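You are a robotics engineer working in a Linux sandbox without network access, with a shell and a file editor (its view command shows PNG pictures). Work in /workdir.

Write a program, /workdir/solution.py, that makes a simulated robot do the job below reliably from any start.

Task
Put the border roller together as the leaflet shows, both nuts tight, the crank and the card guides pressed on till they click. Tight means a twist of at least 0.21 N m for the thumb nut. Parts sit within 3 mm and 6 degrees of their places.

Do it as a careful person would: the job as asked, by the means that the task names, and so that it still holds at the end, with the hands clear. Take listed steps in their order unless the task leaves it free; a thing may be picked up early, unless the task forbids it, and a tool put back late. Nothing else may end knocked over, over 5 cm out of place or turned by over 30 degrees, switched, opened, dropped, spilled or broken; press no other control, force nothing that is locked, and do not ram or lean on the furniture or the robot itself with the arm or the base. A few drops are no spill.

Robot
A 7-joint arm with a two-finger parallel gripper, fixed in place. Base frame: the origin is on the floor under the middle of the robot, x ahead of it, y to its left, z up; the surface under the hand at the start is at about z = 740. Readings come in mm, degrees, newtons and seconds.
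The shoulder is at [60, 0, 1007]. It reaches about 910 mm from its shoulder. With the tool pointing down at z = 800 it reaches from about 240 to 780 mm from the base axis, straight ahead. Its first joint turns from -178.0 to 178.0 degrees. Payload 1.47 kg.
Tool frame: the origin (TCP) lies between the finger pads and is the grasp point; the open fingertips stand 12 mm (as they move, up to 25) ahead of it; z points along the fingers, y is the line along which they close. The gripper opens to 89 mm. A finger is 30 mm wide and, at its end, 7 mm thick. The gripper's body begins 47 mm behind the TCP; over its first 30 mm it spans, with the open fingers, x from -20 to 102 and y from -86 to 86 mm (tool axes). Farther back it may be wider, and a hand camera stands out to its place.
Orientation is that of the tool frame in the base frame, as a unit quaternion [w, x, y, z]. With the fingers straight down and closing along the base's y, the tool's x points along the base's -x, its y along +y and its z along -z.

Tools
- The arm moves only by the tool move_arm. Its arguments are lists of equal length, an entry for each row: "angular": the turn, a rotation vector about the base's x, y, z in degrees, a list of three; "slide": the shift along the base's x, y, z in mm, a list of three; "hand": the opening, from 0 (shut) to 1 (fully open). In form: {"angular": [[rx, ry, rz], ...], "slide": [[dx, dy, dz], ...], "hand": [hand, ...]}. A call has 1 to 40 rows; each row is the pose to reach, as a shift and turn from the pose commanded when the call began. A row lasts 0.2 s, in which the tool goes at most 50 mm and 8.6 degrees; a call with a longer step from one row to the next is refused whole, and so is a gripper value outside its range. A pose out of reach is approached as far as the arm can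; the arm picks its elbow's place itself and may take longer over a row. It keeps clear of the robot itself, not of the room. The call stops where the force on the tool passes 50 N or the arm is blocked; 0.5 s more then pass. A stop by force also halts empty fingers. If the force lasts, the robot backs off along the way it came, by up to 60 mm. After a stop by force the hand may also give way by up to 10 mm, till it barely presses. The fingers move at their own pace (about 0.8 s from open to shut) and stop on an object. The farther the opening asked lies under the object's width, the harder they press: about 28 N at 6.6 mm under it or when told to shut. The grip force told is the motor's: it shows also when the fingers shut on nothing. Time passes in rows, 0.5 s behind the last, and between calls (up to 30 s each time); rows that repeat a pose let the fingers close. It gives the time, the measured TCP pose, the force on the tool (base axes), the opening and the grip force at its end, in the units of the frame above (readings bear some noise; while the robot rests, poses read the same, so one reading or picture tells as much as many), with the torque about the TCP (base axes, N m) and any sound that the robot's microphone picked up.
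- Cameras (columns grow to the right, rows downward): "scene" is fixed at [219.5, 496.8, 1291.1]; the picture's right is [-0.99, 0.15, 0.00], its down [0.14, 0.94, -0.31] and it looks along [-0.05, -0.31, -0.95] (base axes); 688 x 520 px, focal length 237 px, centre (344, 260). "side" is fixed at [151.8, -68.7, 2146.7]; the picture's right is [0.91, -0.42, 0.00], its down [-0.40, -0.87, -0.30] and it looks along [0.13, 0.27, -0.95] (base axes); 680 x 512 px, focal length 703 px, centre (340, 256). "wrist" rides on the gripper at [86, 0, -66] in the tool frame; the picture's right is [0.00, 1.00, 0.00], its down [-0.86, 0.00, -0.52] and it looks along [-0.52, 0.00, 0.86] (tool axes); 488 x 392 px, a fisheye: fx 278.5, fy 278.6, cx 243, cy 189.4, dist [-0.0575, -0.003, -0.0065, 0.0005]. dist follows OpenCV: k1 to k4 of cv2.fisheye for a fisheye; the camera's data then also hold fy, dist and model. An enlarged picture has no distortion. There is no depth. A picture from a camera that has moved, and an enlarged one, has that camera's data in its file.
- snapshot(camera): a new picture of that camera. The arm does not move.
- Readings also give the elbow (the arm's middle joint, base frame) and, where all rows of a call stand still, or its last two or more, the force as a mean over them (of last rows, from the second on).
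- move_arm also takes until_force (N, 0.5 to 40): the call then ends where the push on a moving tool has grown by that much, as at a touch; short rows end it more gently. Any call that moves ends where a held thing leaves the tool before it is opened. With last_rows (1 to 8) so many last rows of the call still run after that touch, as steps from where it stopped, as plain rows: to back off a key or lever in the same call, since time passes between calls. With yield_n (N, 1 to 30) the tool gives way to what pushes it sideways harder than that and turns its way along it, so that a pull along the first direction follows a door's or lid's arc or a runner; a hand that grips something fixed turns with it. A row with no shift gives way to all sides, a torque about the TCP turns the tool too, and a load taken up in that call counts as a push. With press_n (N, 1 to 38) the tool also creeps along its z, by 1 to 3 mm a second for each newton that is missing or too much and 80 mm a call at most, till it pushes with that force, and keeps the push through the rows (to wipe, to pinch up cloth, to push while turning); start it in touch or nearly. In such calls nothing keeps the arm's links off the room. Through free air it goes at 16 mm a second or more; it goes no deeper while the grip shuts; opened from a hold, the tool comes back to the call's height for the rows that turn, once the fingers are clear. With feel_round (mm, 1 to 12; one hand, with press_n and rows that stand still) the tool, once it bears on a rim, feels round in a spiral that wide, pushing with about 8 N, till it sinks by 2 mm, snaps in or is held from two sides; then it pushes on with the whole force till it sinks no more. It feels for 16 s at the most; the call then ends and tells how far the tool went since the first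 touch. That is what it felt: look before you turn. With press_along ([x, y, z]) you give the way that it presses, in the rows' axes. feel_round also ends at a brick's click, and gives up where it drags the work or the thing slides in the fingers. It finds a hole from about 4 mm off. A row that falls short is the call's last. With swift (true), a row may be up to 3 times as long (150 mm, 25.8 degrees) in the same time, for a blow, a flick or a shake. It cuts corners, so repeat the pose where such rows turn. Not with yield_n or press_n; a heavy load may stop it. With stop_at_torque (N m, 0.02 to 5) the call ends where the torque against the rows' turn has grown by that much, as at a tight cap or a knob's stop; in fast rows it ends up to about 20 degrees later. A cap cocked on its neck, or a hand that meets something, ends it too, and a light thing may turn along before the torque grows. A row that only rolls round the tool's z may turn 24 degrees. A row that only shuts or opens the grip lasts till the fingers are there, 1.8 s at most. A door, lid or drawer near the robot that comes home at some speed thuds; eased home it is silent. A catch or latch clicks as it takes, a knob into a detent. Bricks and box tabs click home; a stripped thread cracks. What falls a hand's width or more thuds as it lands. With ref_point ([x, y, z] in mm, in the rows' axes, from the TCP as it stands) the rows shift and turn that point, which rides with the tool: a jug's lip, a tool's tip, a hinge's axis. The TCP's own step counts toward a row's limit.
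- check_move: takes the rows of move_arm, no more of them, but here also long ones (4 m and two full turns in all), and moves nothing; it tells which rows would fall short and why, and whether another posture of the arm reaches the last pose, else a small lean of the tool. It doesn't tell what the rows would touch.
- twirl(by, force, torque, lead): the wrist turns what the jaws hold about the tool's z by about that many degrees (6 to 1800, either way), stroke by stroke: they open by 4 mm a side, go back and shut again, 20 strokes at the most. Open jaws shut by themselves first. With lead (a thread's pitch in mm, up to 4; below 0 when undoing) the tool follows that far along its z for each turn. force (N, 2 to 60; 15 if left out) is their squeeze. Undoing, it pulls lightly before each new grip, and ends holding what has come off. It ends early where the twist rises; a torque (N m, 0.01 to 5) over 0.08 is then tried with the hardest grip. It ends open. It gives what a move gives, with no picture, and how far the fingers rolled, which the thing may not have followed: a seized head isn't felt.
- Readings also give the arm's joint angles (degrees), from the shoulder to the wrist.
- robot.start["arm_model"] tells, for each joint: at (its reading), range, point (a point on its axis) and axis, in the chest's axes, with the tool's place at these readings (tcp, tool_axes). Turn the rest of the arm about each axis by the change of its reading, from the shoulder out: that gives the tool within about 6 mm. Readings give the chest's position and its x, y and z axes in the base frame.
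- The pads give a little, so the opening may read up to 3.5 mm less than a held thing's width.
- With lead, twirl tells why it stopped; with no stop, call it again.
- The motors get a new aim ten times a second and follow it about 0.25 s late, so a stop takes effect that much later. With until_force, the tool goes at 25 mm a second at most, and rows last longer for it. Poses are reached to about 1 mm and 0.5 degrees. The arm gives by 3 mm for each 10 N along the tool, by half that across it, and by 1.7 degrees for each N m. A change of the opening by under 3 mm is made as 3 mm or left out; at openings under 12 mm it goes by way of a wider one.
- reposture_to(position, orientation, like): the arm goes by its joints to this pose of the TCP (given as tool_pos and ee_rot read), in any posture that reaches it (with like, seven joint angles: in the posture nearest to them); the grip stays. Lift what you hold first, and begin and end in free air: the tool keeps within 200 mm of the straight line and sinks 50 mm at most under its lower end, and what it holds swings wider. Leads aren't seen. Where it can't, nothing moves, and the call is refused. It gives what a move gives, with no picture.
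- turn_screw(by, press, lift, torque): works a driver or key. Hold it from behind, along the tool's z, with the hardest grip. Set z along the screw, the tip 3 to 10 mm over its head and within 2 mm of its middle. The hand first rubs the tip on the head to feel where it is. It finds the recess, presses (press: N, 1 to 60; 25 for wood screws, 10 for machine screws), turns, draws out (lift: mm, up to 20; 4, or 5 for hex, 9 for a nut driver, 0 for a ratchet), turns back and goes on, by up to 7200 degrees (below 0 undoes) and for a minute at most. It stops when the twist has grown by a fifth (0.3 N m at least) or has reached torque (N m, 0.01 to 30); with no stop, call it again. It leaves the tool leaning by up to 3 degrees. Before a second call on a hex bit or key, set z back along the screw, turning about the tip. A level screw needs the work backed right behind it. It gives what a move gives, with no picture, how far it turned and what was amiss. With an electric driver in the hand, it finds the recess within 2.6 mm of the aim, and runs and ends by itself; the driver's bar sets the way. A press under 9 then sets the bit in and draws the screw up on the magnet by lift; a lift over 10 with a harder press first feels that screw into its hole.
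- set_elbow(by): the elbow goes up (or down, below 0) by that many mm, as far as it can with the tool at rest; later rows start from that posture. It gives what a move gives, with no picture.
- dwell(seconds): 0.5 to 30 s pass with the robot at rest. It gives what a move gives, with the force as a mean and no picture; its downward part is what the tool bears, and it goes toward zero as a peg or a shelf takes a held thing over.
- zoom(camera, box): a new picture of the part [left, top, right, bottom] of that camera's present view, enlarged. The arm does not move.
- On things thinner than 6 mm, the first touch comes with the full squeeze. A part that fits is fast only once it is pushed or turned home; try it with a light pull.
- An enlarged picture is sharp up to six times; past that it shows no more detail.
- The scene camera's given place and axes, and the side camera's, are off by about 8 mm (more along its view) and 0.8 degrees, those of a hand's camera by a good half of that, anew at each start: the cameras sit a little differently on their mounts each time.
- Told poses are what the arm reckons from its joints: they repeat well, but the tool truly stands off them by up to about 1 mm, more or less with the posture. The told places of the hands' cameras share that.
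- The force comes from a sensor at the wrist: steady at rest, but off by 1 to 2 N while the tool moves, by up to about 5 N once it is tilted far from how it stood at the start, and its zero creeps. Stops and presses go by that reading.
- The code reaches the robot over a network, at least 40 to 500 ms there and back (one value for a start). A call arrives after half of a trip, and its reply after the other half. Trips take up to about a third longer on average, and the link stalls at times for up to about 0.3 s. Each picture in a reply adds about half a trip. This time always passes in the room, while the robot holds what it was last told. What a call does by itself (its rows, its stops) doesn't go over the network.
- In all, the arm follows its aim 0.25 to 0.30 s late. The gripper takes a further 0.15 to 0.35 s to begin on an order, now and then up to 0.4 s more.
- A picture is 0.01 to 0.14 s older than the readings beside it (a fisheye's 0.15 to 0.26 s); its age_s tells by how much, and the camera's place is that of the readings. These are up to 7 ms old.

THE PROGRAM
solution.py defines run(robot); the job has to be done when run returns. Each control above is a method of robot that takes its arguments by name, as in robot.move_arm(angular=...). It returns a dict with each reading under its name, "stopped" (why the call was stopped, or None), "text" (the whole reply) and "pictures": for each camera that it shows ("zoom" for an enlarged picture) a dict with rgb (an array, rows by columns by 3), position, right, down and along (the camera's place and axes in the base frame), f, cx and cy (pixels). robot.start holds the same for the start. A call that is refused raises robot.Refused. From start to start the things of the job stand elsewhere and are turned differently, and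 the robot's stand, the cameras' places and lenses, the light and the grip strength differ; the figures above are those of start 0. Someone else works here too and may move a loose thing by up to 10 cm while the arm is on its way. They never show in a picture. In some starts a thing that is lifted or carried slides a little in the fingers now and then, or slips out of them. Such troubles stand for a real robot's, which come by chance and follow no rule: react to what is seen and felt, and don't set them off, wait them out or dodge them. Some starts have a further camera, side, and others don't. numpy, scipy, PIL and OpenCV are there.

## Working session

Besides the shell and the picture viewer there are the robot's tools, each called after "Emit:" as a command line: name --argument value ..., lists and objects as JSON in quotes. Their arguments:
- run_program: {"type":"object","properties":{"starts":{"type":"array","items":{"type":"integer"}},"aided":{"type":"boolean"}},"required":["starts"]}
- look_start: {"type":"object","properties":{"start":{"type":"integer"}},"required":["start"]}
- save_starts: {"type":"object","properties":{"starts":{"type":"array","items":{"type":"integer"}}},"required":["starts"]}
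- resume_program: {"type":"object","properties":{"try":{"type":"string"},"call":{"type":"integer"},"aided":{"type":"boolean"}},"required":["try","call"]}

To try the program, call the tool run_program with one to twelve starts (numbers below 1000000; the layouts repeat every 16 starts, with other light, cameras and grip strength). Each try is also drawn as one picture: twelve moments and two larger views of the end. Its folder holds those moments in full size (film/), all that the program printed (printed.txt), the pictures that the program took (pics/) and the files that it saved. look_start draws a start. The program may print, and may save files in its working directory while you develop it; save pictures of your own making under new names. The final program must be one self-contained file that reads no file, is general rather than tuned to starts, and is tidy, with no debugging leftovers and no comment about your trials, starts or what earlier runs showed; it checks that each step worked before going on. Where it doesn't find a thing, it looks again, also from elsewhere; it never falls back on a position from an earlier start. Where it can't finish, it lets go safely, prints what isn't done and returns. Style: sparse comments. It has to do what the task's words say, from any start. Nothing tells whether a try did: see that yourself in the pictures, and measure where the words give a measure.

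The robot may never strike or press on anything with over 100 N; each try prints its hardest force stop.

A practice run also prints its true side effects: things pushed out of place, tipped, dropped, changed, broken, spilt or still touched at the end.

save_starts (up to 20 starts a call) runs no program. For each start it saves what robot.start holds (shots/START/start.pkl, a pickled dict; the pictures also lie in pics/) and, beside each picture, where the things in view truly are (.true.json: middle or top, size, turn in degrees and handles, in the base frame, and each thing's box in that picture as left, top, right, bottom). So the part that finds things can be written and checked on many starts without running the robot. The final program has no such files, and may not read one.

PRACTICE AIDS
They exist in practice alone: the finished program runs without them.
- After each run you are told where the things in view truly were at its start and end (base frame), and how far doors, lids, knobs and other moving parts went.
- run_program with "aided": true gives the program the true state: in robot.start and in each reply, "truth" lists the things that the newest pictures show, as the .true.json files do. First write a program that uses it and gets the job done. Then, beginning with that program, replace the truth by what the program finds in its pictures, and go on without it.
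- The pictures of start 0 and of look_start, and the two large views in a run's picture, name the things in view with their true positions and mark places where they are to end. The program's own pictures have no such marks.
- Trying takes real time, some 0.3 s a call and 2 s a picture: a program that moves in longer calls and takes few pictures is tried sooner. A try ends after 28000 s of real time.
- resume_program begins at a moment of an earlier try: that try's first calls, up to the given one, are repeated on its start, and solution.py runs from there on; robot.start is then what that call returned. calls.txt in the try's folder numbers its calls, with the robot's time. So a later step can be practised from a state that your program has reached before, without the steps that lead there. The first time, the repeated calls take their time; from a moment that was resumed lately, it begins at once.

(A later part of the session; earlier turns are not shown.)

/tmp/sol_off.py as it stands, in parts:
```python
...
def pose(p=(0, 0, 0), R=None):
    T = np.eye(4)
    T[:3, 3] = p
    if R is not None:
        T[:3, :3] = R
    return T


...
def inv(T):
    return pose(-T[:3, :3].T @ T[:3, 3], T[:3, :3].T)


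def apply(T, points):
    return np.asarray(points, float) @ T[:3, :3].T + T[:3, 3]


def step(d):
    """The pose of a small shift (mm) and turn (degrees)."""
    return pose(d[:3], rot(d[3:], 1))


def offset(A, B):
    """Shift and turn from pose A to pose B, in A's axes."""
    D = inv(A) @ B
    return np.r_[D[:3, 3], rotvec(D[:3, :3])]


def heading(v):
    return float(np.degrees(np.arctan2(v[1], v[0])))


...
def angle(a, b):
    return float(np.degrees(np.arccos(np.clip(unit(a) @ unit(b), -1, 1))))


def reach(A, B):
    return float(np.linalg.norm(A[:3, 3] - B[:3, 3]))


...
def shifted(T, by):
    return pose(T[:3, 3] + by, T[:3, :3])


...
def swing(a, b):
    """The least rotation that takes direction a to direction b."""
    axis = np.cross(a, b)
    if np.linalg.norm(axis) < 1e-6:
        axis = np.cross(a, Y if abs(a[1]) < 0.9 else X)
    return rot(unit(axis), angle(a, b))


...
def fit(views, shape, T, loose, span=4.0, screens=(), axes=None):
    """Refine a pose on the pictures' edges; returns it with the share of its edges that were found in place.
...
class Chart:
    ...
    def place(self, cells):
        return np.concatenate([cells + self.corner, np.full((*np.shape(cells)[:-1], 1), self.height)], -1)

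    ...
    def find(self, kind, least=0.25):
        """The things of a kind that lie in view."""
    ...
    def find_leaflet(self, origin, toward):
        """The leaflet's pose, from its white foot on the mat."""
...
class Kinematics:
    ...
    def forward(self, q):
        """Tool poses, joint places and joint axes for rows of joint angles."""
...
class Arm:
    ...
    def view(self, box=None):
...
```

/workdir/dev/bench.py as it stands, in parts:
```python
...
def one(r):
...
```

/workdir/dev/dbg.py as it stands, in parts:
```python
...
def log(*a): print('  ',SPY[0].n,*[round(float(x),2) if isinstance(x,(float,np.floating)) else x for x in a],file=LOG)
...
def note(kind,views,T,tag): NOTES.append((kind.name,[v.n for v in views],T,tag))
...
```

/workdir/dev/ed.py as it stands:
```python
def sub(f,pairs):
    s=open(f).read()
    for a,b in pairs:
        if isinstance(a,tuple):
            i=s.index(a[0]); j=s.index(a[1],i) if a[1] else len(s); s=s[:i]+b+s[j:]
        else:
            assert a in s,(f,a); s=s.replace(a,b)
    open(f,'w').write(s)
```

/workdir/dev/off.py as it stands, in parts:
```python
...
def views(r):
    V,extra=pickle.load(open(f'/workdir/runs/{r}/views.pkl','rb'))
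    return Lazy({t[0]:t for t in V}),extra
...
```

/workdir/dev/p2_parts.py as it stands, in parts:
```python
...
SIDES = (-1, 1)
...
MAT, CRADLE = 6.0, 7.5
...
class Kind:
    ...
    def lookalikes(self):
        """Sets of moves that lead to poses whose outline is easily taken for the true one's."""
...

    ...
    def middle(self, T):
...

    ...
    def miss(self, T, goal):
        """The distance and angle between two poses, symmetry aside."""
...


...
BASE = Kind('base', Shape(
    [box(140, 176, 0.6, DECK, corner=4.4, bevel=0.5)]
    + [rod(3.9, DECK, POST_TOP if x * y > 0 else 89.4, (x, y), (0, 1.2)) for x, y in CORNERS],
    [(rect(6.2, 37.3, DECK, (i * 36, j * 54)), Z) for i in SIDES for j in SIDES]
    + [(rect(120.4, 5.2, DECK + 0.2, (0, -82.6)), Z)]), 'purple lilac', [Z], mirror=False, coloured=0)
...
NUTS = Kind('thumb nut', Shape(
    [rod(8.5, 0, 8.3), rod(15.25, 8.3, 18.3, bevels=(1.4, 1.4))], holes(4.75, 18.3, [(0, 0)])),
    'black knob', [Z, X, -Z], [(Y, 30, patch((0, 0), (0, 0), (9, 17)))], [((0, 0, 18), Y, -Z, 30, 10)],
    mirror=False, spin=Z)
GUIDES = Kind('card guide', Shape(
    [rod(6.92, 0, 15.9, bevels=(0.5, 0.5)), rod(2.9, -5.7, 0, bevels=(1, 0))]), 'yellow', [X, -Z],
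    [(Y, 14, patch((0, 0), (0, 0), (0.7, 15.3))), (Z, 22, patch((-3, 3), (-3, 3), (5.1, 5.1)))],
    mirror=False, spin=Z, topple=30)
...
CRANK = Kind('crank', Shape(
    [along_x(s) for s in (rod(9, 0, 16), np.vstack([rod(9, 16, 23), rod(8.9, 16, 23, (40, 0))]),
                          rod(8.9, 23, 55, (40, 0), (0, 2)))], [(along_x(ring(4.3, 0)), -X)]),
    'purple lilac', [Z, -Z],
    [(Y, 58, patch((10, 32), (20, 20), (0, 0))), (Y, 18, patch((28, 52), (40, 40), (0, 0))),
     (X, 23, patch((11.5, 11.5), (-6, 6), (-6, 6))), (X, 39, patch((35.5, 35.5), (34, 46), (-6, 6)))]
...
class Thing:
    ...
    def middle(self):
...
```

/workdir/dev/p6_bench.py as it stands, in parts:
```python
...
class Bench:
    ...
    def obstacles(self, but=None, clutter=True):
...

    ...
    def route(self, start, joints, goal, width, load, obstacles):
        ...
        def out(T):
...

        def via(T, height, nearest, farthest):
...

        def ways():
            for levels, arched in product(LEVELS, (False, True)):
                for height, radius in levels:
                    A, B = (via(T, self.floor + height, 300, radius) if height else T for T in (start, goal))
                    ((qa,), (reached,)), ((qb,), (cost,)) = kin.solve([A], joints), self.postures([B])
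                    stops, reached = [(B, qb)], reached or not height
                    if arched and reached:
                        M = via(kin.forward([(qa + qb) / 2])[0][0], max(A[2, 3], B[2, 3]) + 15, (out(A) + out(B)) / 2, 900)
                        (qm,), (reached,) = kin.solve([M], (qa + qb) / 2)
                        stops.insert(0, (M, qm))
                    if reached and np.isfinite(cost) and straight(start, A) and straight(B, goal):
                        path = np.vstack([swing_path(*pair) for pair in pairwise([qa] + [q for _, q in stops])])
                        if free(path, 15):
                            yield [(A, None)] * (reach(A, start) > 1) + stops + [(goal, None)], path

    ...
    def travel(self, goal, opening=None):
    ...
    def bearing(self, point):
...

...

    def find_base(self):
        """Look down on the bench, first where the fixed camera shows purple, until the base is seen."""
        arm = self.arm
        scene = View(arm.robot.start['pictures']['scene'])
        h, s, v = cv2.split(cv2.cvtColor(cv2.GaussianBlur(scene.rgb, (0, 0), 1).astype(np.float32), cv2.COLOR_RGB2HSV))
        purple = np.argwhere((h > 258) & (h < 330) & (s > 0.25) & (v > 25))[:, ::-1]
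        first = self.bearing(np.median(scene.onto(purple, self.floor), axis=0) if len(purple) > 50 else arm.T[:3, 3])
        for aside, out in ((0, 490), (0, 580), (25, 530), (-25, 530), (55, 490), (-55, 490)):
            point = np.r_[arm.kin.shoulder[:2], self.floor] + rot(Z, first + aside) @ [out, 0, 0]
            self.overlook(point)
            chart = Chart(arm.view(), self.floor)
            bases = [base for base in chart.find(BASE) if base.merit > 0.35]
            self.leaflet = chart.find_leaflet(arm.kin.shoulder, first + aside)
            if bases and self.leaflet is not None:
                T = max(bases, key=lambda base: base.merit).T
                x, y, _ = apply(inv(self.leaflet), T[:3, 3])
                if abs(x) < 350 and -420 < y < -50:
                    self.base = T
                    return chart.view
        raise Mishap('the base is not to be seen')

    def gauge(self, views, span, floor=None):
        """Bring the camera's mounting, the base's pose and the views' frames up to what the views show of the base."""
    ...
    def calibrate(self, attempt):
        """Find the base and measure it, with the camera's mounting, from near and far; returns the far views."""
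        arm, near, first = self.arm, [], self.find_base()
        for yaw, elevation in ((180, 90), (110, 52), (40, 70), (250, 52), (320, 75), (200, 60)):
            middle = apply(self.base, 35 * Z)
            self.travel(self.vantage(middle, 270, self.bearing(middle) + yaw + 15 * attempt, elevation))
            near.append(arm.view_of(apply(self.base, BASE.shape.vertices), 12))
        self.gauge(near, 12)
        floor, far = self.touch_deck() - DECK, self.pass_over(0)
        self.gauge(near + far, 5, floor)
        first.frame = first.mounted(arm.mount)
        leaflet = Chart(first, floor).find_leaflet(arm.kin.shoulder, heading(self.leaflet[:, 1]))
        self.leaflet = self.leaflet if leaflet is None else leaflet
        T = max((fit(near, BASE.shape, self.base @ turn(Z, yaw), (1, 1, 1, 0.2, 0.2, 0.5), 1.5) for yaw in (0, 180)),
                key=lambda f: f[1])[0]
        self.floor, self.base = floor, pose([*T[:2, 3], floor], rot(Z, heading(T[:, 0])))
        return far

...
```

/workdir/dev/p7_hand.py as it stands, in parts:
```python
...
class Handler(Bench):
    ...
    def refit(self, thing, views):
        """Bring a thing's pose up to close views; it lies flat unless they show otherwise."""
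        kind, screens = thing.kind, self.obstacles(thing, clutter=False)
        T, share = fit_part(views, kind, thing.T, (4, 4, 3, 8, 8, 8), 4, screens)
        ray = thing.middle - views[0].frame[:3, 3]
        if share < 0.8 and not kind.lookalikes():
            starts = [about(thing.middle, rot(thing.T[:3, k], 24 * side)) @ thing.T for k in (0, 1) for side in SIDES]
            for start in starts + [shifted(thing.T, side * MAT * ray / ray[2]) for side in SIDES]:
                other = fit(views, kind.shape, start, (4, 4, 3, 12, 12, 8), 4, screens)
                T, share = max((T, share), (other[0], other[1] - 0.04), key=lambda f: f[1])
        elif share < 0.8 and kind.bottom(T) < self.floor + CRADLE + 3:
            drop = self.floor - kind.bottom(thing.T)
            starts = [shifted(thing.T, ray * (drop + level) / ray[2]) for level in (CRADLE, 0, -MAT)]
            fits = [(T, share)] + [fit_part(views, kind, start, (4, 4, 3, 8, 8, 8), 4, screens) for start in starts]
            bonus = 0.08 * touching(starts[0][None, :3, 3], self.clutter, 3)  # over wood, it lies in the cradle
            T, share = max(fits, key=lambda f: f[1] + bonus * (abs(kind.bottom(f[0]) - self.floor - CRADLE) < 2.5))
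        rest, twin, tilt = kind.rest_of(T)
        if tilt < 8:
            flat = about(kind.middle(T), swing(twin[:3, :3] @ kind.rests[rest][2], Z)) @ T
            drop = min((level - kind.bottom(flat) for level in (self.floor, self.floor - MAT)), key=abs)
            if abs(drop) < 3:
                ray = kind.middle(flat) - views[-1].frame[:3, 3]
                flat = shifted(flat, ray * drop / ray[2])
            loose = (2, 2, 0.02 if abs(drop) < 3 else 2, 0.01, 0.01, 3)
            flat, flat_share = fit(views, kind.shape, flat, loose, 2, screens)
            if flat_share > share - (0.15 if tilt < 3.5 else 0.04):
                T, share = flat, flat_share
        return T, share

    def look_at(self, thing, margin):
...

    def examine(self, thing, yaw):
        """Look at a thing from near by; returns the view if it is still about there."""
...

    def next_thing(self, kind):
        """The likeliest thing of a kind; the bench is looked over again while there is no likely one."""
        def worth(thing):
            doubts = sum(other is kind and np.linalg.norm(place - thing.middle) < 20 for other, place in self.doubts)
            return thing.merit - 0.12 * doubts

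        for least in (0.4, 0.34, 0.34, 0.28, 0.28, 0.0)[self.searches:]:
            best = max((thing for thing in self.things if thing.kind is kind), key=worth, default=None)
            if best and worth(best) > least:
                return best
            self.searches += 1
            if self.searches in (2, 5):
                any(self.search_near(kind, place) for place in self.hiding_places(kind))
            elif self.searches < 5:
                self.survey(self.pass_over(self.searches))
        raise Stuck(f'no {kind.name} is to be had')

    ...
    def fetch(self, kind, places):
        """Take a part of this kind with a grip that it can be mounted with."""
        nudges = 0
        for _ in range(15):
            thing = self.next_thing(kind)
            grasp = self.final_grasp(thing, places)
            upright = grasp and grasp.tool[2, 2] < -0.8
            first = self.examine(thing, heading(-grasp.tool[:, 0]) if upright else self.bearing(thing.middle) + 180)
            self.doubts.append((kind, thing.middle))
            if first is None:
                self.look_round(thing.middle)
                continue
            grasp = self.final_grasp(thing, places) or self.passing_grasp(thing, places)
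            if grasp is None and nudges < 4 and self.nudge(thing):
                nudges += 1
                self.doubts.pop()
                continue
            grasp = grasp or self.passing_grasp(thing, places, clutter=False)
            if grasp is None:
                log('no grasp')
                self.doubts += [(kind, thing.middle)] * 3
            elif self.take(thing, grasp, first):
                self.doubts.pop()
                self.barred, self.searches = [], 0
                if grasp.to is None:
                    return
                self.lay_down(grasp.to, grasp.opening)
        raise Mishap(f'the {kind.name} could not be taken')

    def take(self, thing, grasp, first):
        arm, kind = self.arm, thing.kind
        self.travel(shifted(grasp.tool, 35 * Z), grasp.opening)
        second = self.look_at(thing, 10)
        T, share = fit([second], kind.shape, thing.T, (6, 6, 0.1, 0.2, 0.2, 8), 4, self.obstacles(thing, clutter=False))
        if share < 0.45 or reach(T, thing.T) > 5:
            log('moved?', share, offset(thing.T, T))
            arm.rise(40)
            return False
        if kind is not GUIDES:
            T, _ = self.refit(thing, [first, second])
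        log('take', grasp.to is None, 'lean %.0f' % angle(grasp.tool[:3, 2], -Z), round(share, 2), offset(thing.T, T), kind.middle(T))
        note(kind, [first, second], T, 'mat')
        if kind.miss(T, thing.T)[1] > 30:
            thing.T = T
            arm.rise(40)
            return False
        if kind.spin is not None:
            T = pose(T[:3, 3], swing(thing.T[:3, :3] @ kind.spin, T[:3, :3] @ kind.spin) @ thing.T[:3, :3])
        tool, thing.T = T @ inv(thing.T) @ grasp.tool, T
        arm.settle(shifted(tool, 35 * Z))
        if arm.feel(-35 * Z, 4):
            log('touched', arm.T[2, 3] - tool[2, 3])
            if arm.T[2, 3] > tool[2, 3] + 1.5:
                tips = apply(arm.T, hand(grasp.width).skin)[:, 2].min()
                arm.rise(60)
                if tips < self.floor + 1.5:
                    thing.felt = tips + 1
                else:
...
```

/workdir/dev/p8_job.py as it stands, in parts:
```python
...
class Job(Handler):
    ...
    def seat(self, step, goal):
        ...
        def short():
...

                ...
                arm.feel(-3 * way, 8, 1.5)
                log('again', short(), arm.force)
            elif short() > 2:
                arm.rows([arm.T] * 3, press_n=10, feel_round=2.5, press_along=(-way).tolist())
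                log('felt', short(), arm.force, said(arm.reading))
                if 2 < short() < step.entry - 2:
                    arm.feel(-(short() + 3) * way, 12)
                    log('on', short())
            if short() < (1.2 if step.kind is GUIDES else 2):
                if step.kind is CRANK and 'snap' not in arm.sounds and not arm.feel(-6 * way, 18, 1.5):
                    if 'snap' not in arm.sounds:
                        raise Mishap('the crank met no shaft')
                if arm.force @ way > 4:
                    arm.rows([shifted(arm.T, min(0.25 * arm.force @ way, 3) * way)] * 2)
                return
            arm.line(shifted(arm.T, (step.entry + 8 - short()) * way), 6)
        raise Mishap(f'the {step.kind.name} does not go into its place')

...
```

```bash
cd /workdir/dev; export OMP_NUM_THREADS=1; cat > /tmp/e1.py <<'E'
from ed import sub
sub('p6_bench.py', [
("""    def find_base(self):
""","""    def find_base(self, attempt):
"""),
("""            bases = [base for base in chart.find(BASE) if base.merit > 0.35]
            self.leaflet = chart.find_leaflet(arm.kin.shoulder, first + aside)
            if bases and self.leaflet is not None:
                T = max(bases, key=lambda base: base.merit).T
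                x, y, _ = apply(inv(self.leaflet), T[:3, 3])
                if abs(x) < 350 and -420 < y < -50:
                    self.base = T
                    return chart.view
""","""            self.leaflet = chart.find_leaflet(arm.kin.shoulder, first + aside)
            bases = [] if self.leaflet is None else chart.find(BASE, 0.12)
            for base in sorted(bases, key=lambda base: -base.merit):
                x, y, _ = apply(inv(self.leaflet), base.middle)
                starts = [base.raised(chart.view, rise) for rise in (0, -8, 8, -16, 16)]
                share = max(fit([chart.view], BASE.shape, T, (5, 5, 5, 1, 1, 3))[1] for T in starts)
                if abs(x) < 350 and -420 < y < -50 and share > 0.52 - 0.06 * attempt:
                    self.base = base.T
                    return chart.view
"""),
("self.find_base()","self.find_base(attempt)"),
("""                        M = via(kin.forward([(qa + qb) / 2])[0][0], max(A[2, 3], B[2, 3]) + 15, (out(A) + out(B)) / 2, 900)
""","""                        halfway = kin.forward([(qa + qb) / 2])[0][0]
                        M = via(halfway, max(A[2, 3], B[2, 3]) + 15, (out(A) + out(B)) / 2, 900)
"""),
])
sub('p7_hand.py', [
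("""        ray = thing.middle - views[0].frame[:3, 3]
        if share < 0.8 and not kind.lookalikes():""","""        if share < 0.8 and not kind.lookalikes():"""),
("[shifted(thing.T, side * MAT * ray / ray[2]) for side in SIDES]","[thing.raised(views[0], side * MAT) for side in SIDES]"),
("[shifted(thing.T, ray * (drop + level) / ray[2]) for level in (CRADLE, 0, -MAT)]","[thing.raised(views[0], drop + level) for level in (CRADLE, 0, -MAT)]"),
("""            first = self.examine(thing, heading(-grasp.tool[:, 0]) if upright else self.bearing(thing.middle) + 180)
""","""            yaw = heading(-grasp.tool[:, 0]) if upright else self.bearing(thing.middle) + 180
            first = self.examine(thing, yaw + (0, 40, -40, 80, -80)[self.doubts_of(thing) % 5])
"""),
("""    def next_thing(self, kind):
        \"\"\"The likeliest thing of a kind; the bench is looked over again while there is no likely one.\"\"\"
        def worth(thing):
            doubts = sum(other is kind and np.linalg.norm(place - thing.middle) < 20 for other, place in self.doubts)
            return thing.merit - 0.12 * doubts
""","""    def doubts_of(self, thing):
        \"\"\"How often a thing was sought or reached for in vain at this place.\"\"\"
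        return sum(kind is thing.kind and np.linalg.norm(place - thing.middle) < 20 for kind, place in self.doubts)

    def next_thing(self, kind):
        \"\"\"The likeliest thing of a kind; the bench is looked over again while there is no likely one.\"\"\"
        def worth(thing):
            return thing.merit - 0.12 * self.doubts_of(thing)
"""),
("""    def take(self, thing, grasp, first):
        arm, kind = self.arm, thing.kind
        self.travel(shifted(grasp.tool, 35 * Z), grasp.opening)
        second = self.look_at(thing, 10)
        T, share = fit([second], kind.shape, thing.T, (6, 6, 0.1, 0.2, 0.2, 8), 4, self.obstacles(thing, clutter=False))
        if share < 0.45 or reach(T, thing.T) > 5:
            log('moved?', share, offset(thing.T, T))
            arm.rise(40)
            return False
        if kind is not GUIDES:
            T, _ = self.refit(thing, [first, second])
        log('take', grasp.to is None, 'lean %.0f' % angle(grasp.tool[:3, 2], -Z), round(share, 2), offset(thing.T, T), kind.middle(T))
        note(kind, [first, second], T, 'mat')
        if kind.miss(T, thing.T)[1] > 30:
            thing.T = T
            arm.rise(40)
            return False
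        if kind.spin is not None:
            T = pose(T[:3, 3], swing(thing.T[:3, :3] @ kind.spin, T[:3, :3] @ kind.spin) @ thing.T[:3, :3])
        tool, thing.T = T @ inv(thing.T) @ grasp.tool, T
""","""    def confirm(self, thing, first):
        \"\"\"Measure a thing with a second view, which settles its height; returns whether it still lies there.\"\"\"
        kind, second, screens = thing.kind, self.look_at(thing, 10), self.obstacles(thing, clutter=False)
        for rise in (0, MAT, -MAT, MAT / 2, -MAT / 2):
            start = thing.raised(first, rise)
            T, share = fit([second], kind.shape, start, (6, 6, 0.1, 0.2, 0.2, 8), 4, screens)
            if share > (0.65 if rise else 0.45) and reach(T, start) < 5:
                thing.T = start
                thing.T = T if kind is GUIDES else self.refit(thing, [first, second])[0]
                log('take', rise, round(share, 2), offset(start, thing.T), thing.middle)
                note(kind, [first, second], thing.T, 'mat')
                return True
        log('moved?', share, offset(thing.T, T))
        return False

    def take(self, thing, grasp, first):
        arm, kind, planned = self.arm, thing.kind, thing.T
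        self.travel(shifted(grasp.tool, 35 * Z), grasp.opening)
        if not self.confirm(thing, first) or kind.miss(thing.T, planned)[1] > 30:
            arm.rise(40)
            return False
        T = thing.T
        if kind.spin is not None:
            T = pose(T[:3, 3], swing(planned[:3, :3] @ kind.spin, T[:3, :3] @ kind.spin) @ planned[:3, :3])
        tool, thing.T = T @ inv(planned) @ grasp.tool, T
"""),
])
sub('p8_job.py', [
("""            if short() < (1.2 if step.kind is GUIDES else 2):
""","""            if short() < {GUIDES: 1.2, NUTS: 2, CRANK: 2}.get(step.kind, 3.5):
"""),
])
E
PYTHONPATH=. python3 /tmp/e1.py; grep -n -A16 "^class Thing" p2_parts.py; grep -n "seat\|felt\|on \|STEP\|hover" /workdir/runs/039_start157/log.txt | sed -n 1,60p
```

```text
222:class Thing:
223-    def __init__(self, kind, T, merit=0.0):
224-        self.kind, self.T, self.merit = kind, T, merit
225-        self.sure, self.felt = True, -np.inf
226-
227-    @property
228-    def middle(self):
229-        return self.kind.middle(self.T)
5:STEP 0 bearing block 48 52
11:   66 hover 0 [ 0.14 -0.41  0.    0.01 -0.31  0.14]
12:   67 seat 0.58 [0.1 1.9 0.6] []
14:STEP 1 bearing block 70 55
32:   141 hover 0 [-0.13  0.51  0.    0.15  0.14 -0.22]
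33:   142 seat 0.65 [-0.1  0.4  1. ] []
35:STEP 2 plain roller 145 87
41:   174 hover 0 [ 0.02  0.09 -0.    0.08 -0.38 -0.16]
42:   175 seat 0.64 [-1.1 -0.6  5.3] []
44:STEP 3 feed table 179 94
55:   232 hover 0 [-0.21 -0.22 -0.   -0.31 -0.07 -0.1 ]
56:   233 seat 8.6 [-0.6  0.7 -0.1] []
57:   234 felt 3.0 [0.3 0.9 0.9] the tool went since the first touch: [-1.5, -0.8, -0.4] | stopped in row 3: it sank and bears again, or is held from two sides; the commanded pose is now the measured one {'the tool went since the first touch': [-1.5, -0.8, -0.4]}
58:   235 on 2.8
61:   240 hover 1.2 [-0.09 -0.37 -0.    0.25  0.22 -0.24]
62:   241 seat 8.95 [-0.5 -1.2  2.3] []
63:   242 felt 2.95 [-0.5 -0.1  1.2] the tool went since the first touch: [-0.1, -0.6, -5.7] | stopped in row 3: it sank and bears again, or is held from two sides; the commanded pose is now the measured one {'the tool went since the first touch': [-0.1, -0.6, -5.7]}
64:   243 on 2.95
67:   249 hover -1.2 [ 0.51  0.81  0.    0.24 -0.17 -0.  ]
68:   250 seat 2.84 [0.1 1.2 0.8] []
69:   251 felt 3.34 [-0.9 -2.   3. ] the tool went since the first touch: [0.4, 2.2, 0.7] {'the tool went since the first touch': [0.4, 2.2, 0.7]}
70:   252 on 2.64
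73:   256 hover 2.4 [-0.52 -0.5  -0.   -0.   -0.01 -0.32]
74:   257 seat 9.66 [ 0.   0.5 -0.4] []
75:   258 felt 2.26 [-0.2  0.6  0.6] the tool went since the first touch: [-2.2, -4.2, -7.3] | stopped in row 3: it sank and bears again, or is held from two sides; the commanded pose is now the measured one {'the tool went since the first touch': [-2.2, -4.2, -7.3]}
76:   259 on 2.26
79:   263 hover -2.4 [ 0.32 -0.15 -0.   -0.01  0.07 -0.18]
80:   264 seat 2.62 [0.1 0.8 0.7] []
81:   265 felt 1.62 [ 1.2 -0.3 10.4] the tool went since the first touch: [-0.6, 0.9, -0.7] {'the tool went since the first touch': [-0.6, 0.9, -0.7]}
83:STEP 4 exit table 269 124
89:   296 hover 0 [ 0.27  0.05  0.    0.25  0.27 -0.05]
90:   297 seat 0.43 [-2.6  1.5  6.6] []
92:STEP 5 card guide 301 128
99:   327 hover 0 [ 0.3  -0.34 -0.14 -0.17  0.26  0.04]
100:   328 seat 0.02 [-0.6  0.5  3.4] []
103:STEP 6 card guide 339 130
115:   387 hover 0 [ 0.58  0.01 -0.27  0.04 -0.1  -0.12]
116:   388 seat -0.06 [-0.5  0.9  3.4] []
119:STEP 7 bearing block 402 139
125:   423 hover 0 [ 0.04  0.38 -0.   -0.05 -0.38  0.19]
126:   424 seat 0.94 [0.3 1.6 1. ] []
128:STEP 8 bearing block 427 141
134:   481 hover 0 [ 0.29  0.29 -0.   -0.04  0.14 -0.12]
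135:   482 seat 1.15 [-0.3  4.6  1.1] []
137:STEP 9 dotted roller 485 154
143:   508 hover 0 [ 0.93  0.11  0.   -0.08 -0.48  0.23]
144:   509 seat 1.79 [-0.1  0.9 -0.3] []
146:STEP 10 pressure pad 512 162
152:   535 hover 0 [ 0.77  0.46 -0.   -0.24 -0.02 -0.21]
153:   536 seat 1.16 [-1.5 -1.4  8.1] []
155:STEP 11 pressure pad 540 164
166:   574 hover 0 [-0.38  0.42  0.    0.16  0.05 -0.13]
167:   575 seat 31.8 [0.2 1.  0.1] []
168:   576 felt -0.2 [0.1 0.9 0.6] the tool went since the first touch: [-0.7, 1.0, -32.2] | stopped in row 3: it sank and bears again, or is held from two sides; the commanded pose is now the measured one {'the tool went since the first touch': [-0.7, 1.0, -32.2]}
170:STEP 12 top bridge 579 168
176:   605 hover 0 [-0.26  0.58 -0.   -0.38  0.04 -0.19]
177:   606 seat 0.98 [-2.5  1.4  7. ] []
179:STEP 13 thumb nut 610 176
185:   636 hover 0 [-0.08 -0.69 -0.01  0.14 -0.24  0.09]
186:   637 seat -0.02 [-3.2  1.1  6.3] []
```

```bash
cd /workdir/dev; export OMP_NUM_THREADS=1; cat >> p2_parts.py <<'E'

    def raised(self, view, by):
        """The pose that looks the same in a view but lies higher."""
        ray = self.middle - view.frame[:3, 3]
        return shifted(self.T, ray * by / ray[2])
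E
python3 fin.py /tmp/fin_try.py; ./go.sh; cat go.sh; cat t_2.py; python3 -c "
import sys; sys.path.insert(0,'/workdir'); import solution; print('ok')"
```

```text
attrs never read set()
unused def run
undefined set()
unused global _
2226 lines; longest 120
#!/bin/bash
# go.sh [run step]
cd /workdir/dev
if [ -n "$1" ]; then sed -i "1s/.*/RESUME=('$1',$2)/" t_2.py; grep "STEP $2 " ../runs/$1/log.txt; else sed -i "1s/.*/RESUME=None/" t_2.py; fi
./mk.sh p[1-9]_*.py dbg.py t_2.py; cd /workdir; python3 -c "import solution"
RESUME=None
def run(robot):
    robot=SPY[0]=Spy(robot); now=robot.start
    if RESUME: robot.start=pickle.load(open(f'/workdir/runs/{RESUME[0]}/start.pkl','rb'))
    pickle.dump(robot.start,open('start.pkl','wb'))
    j=Job(robot); t=_t.process_time(); first=0; j.arm.reading=now
    try:
        if RESUME:
            load_state(j,f'/workdir/runs/{RESUME[0]}/state{RESUME[1]}.pkl'); first=RESUME[1]
            if os.path.exists('/workdir/dev/patch.py'): exec(open('/workdir/dev/patch.py').read())
        else:
            j.get_ready(); log('cal',j.arm.mount,j.base[:3,3],heading(j.base[:,0]),_t.process_time()-t)
            log(' | '.join(k.name[:5]+':'+''.join(' %.2f/%d'%(th.merit,k.rest_of(th.T)[0]) for th in j.things if th.kind is k) for k in KIT))
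        for i,step in list(enumerate(STEPS))[first:]:
            print('STEP',i,step.kind.name,robot.n,'%.0f'%(_t.process_time()-t),file=LOG); save_state(j,i)
            j.do(step)
        print('DONE')
    except Exception as e: traceback.print_exc(file=LOG); print('FAILED',len(j.mounted),repr(e)[:100])
    try: j.withdraw()
    except Exception: traceback.print_exc(file=LOG)
    dump((j.base,j.leaflet,j.floor,robot.start.get('truth')))
ok
```

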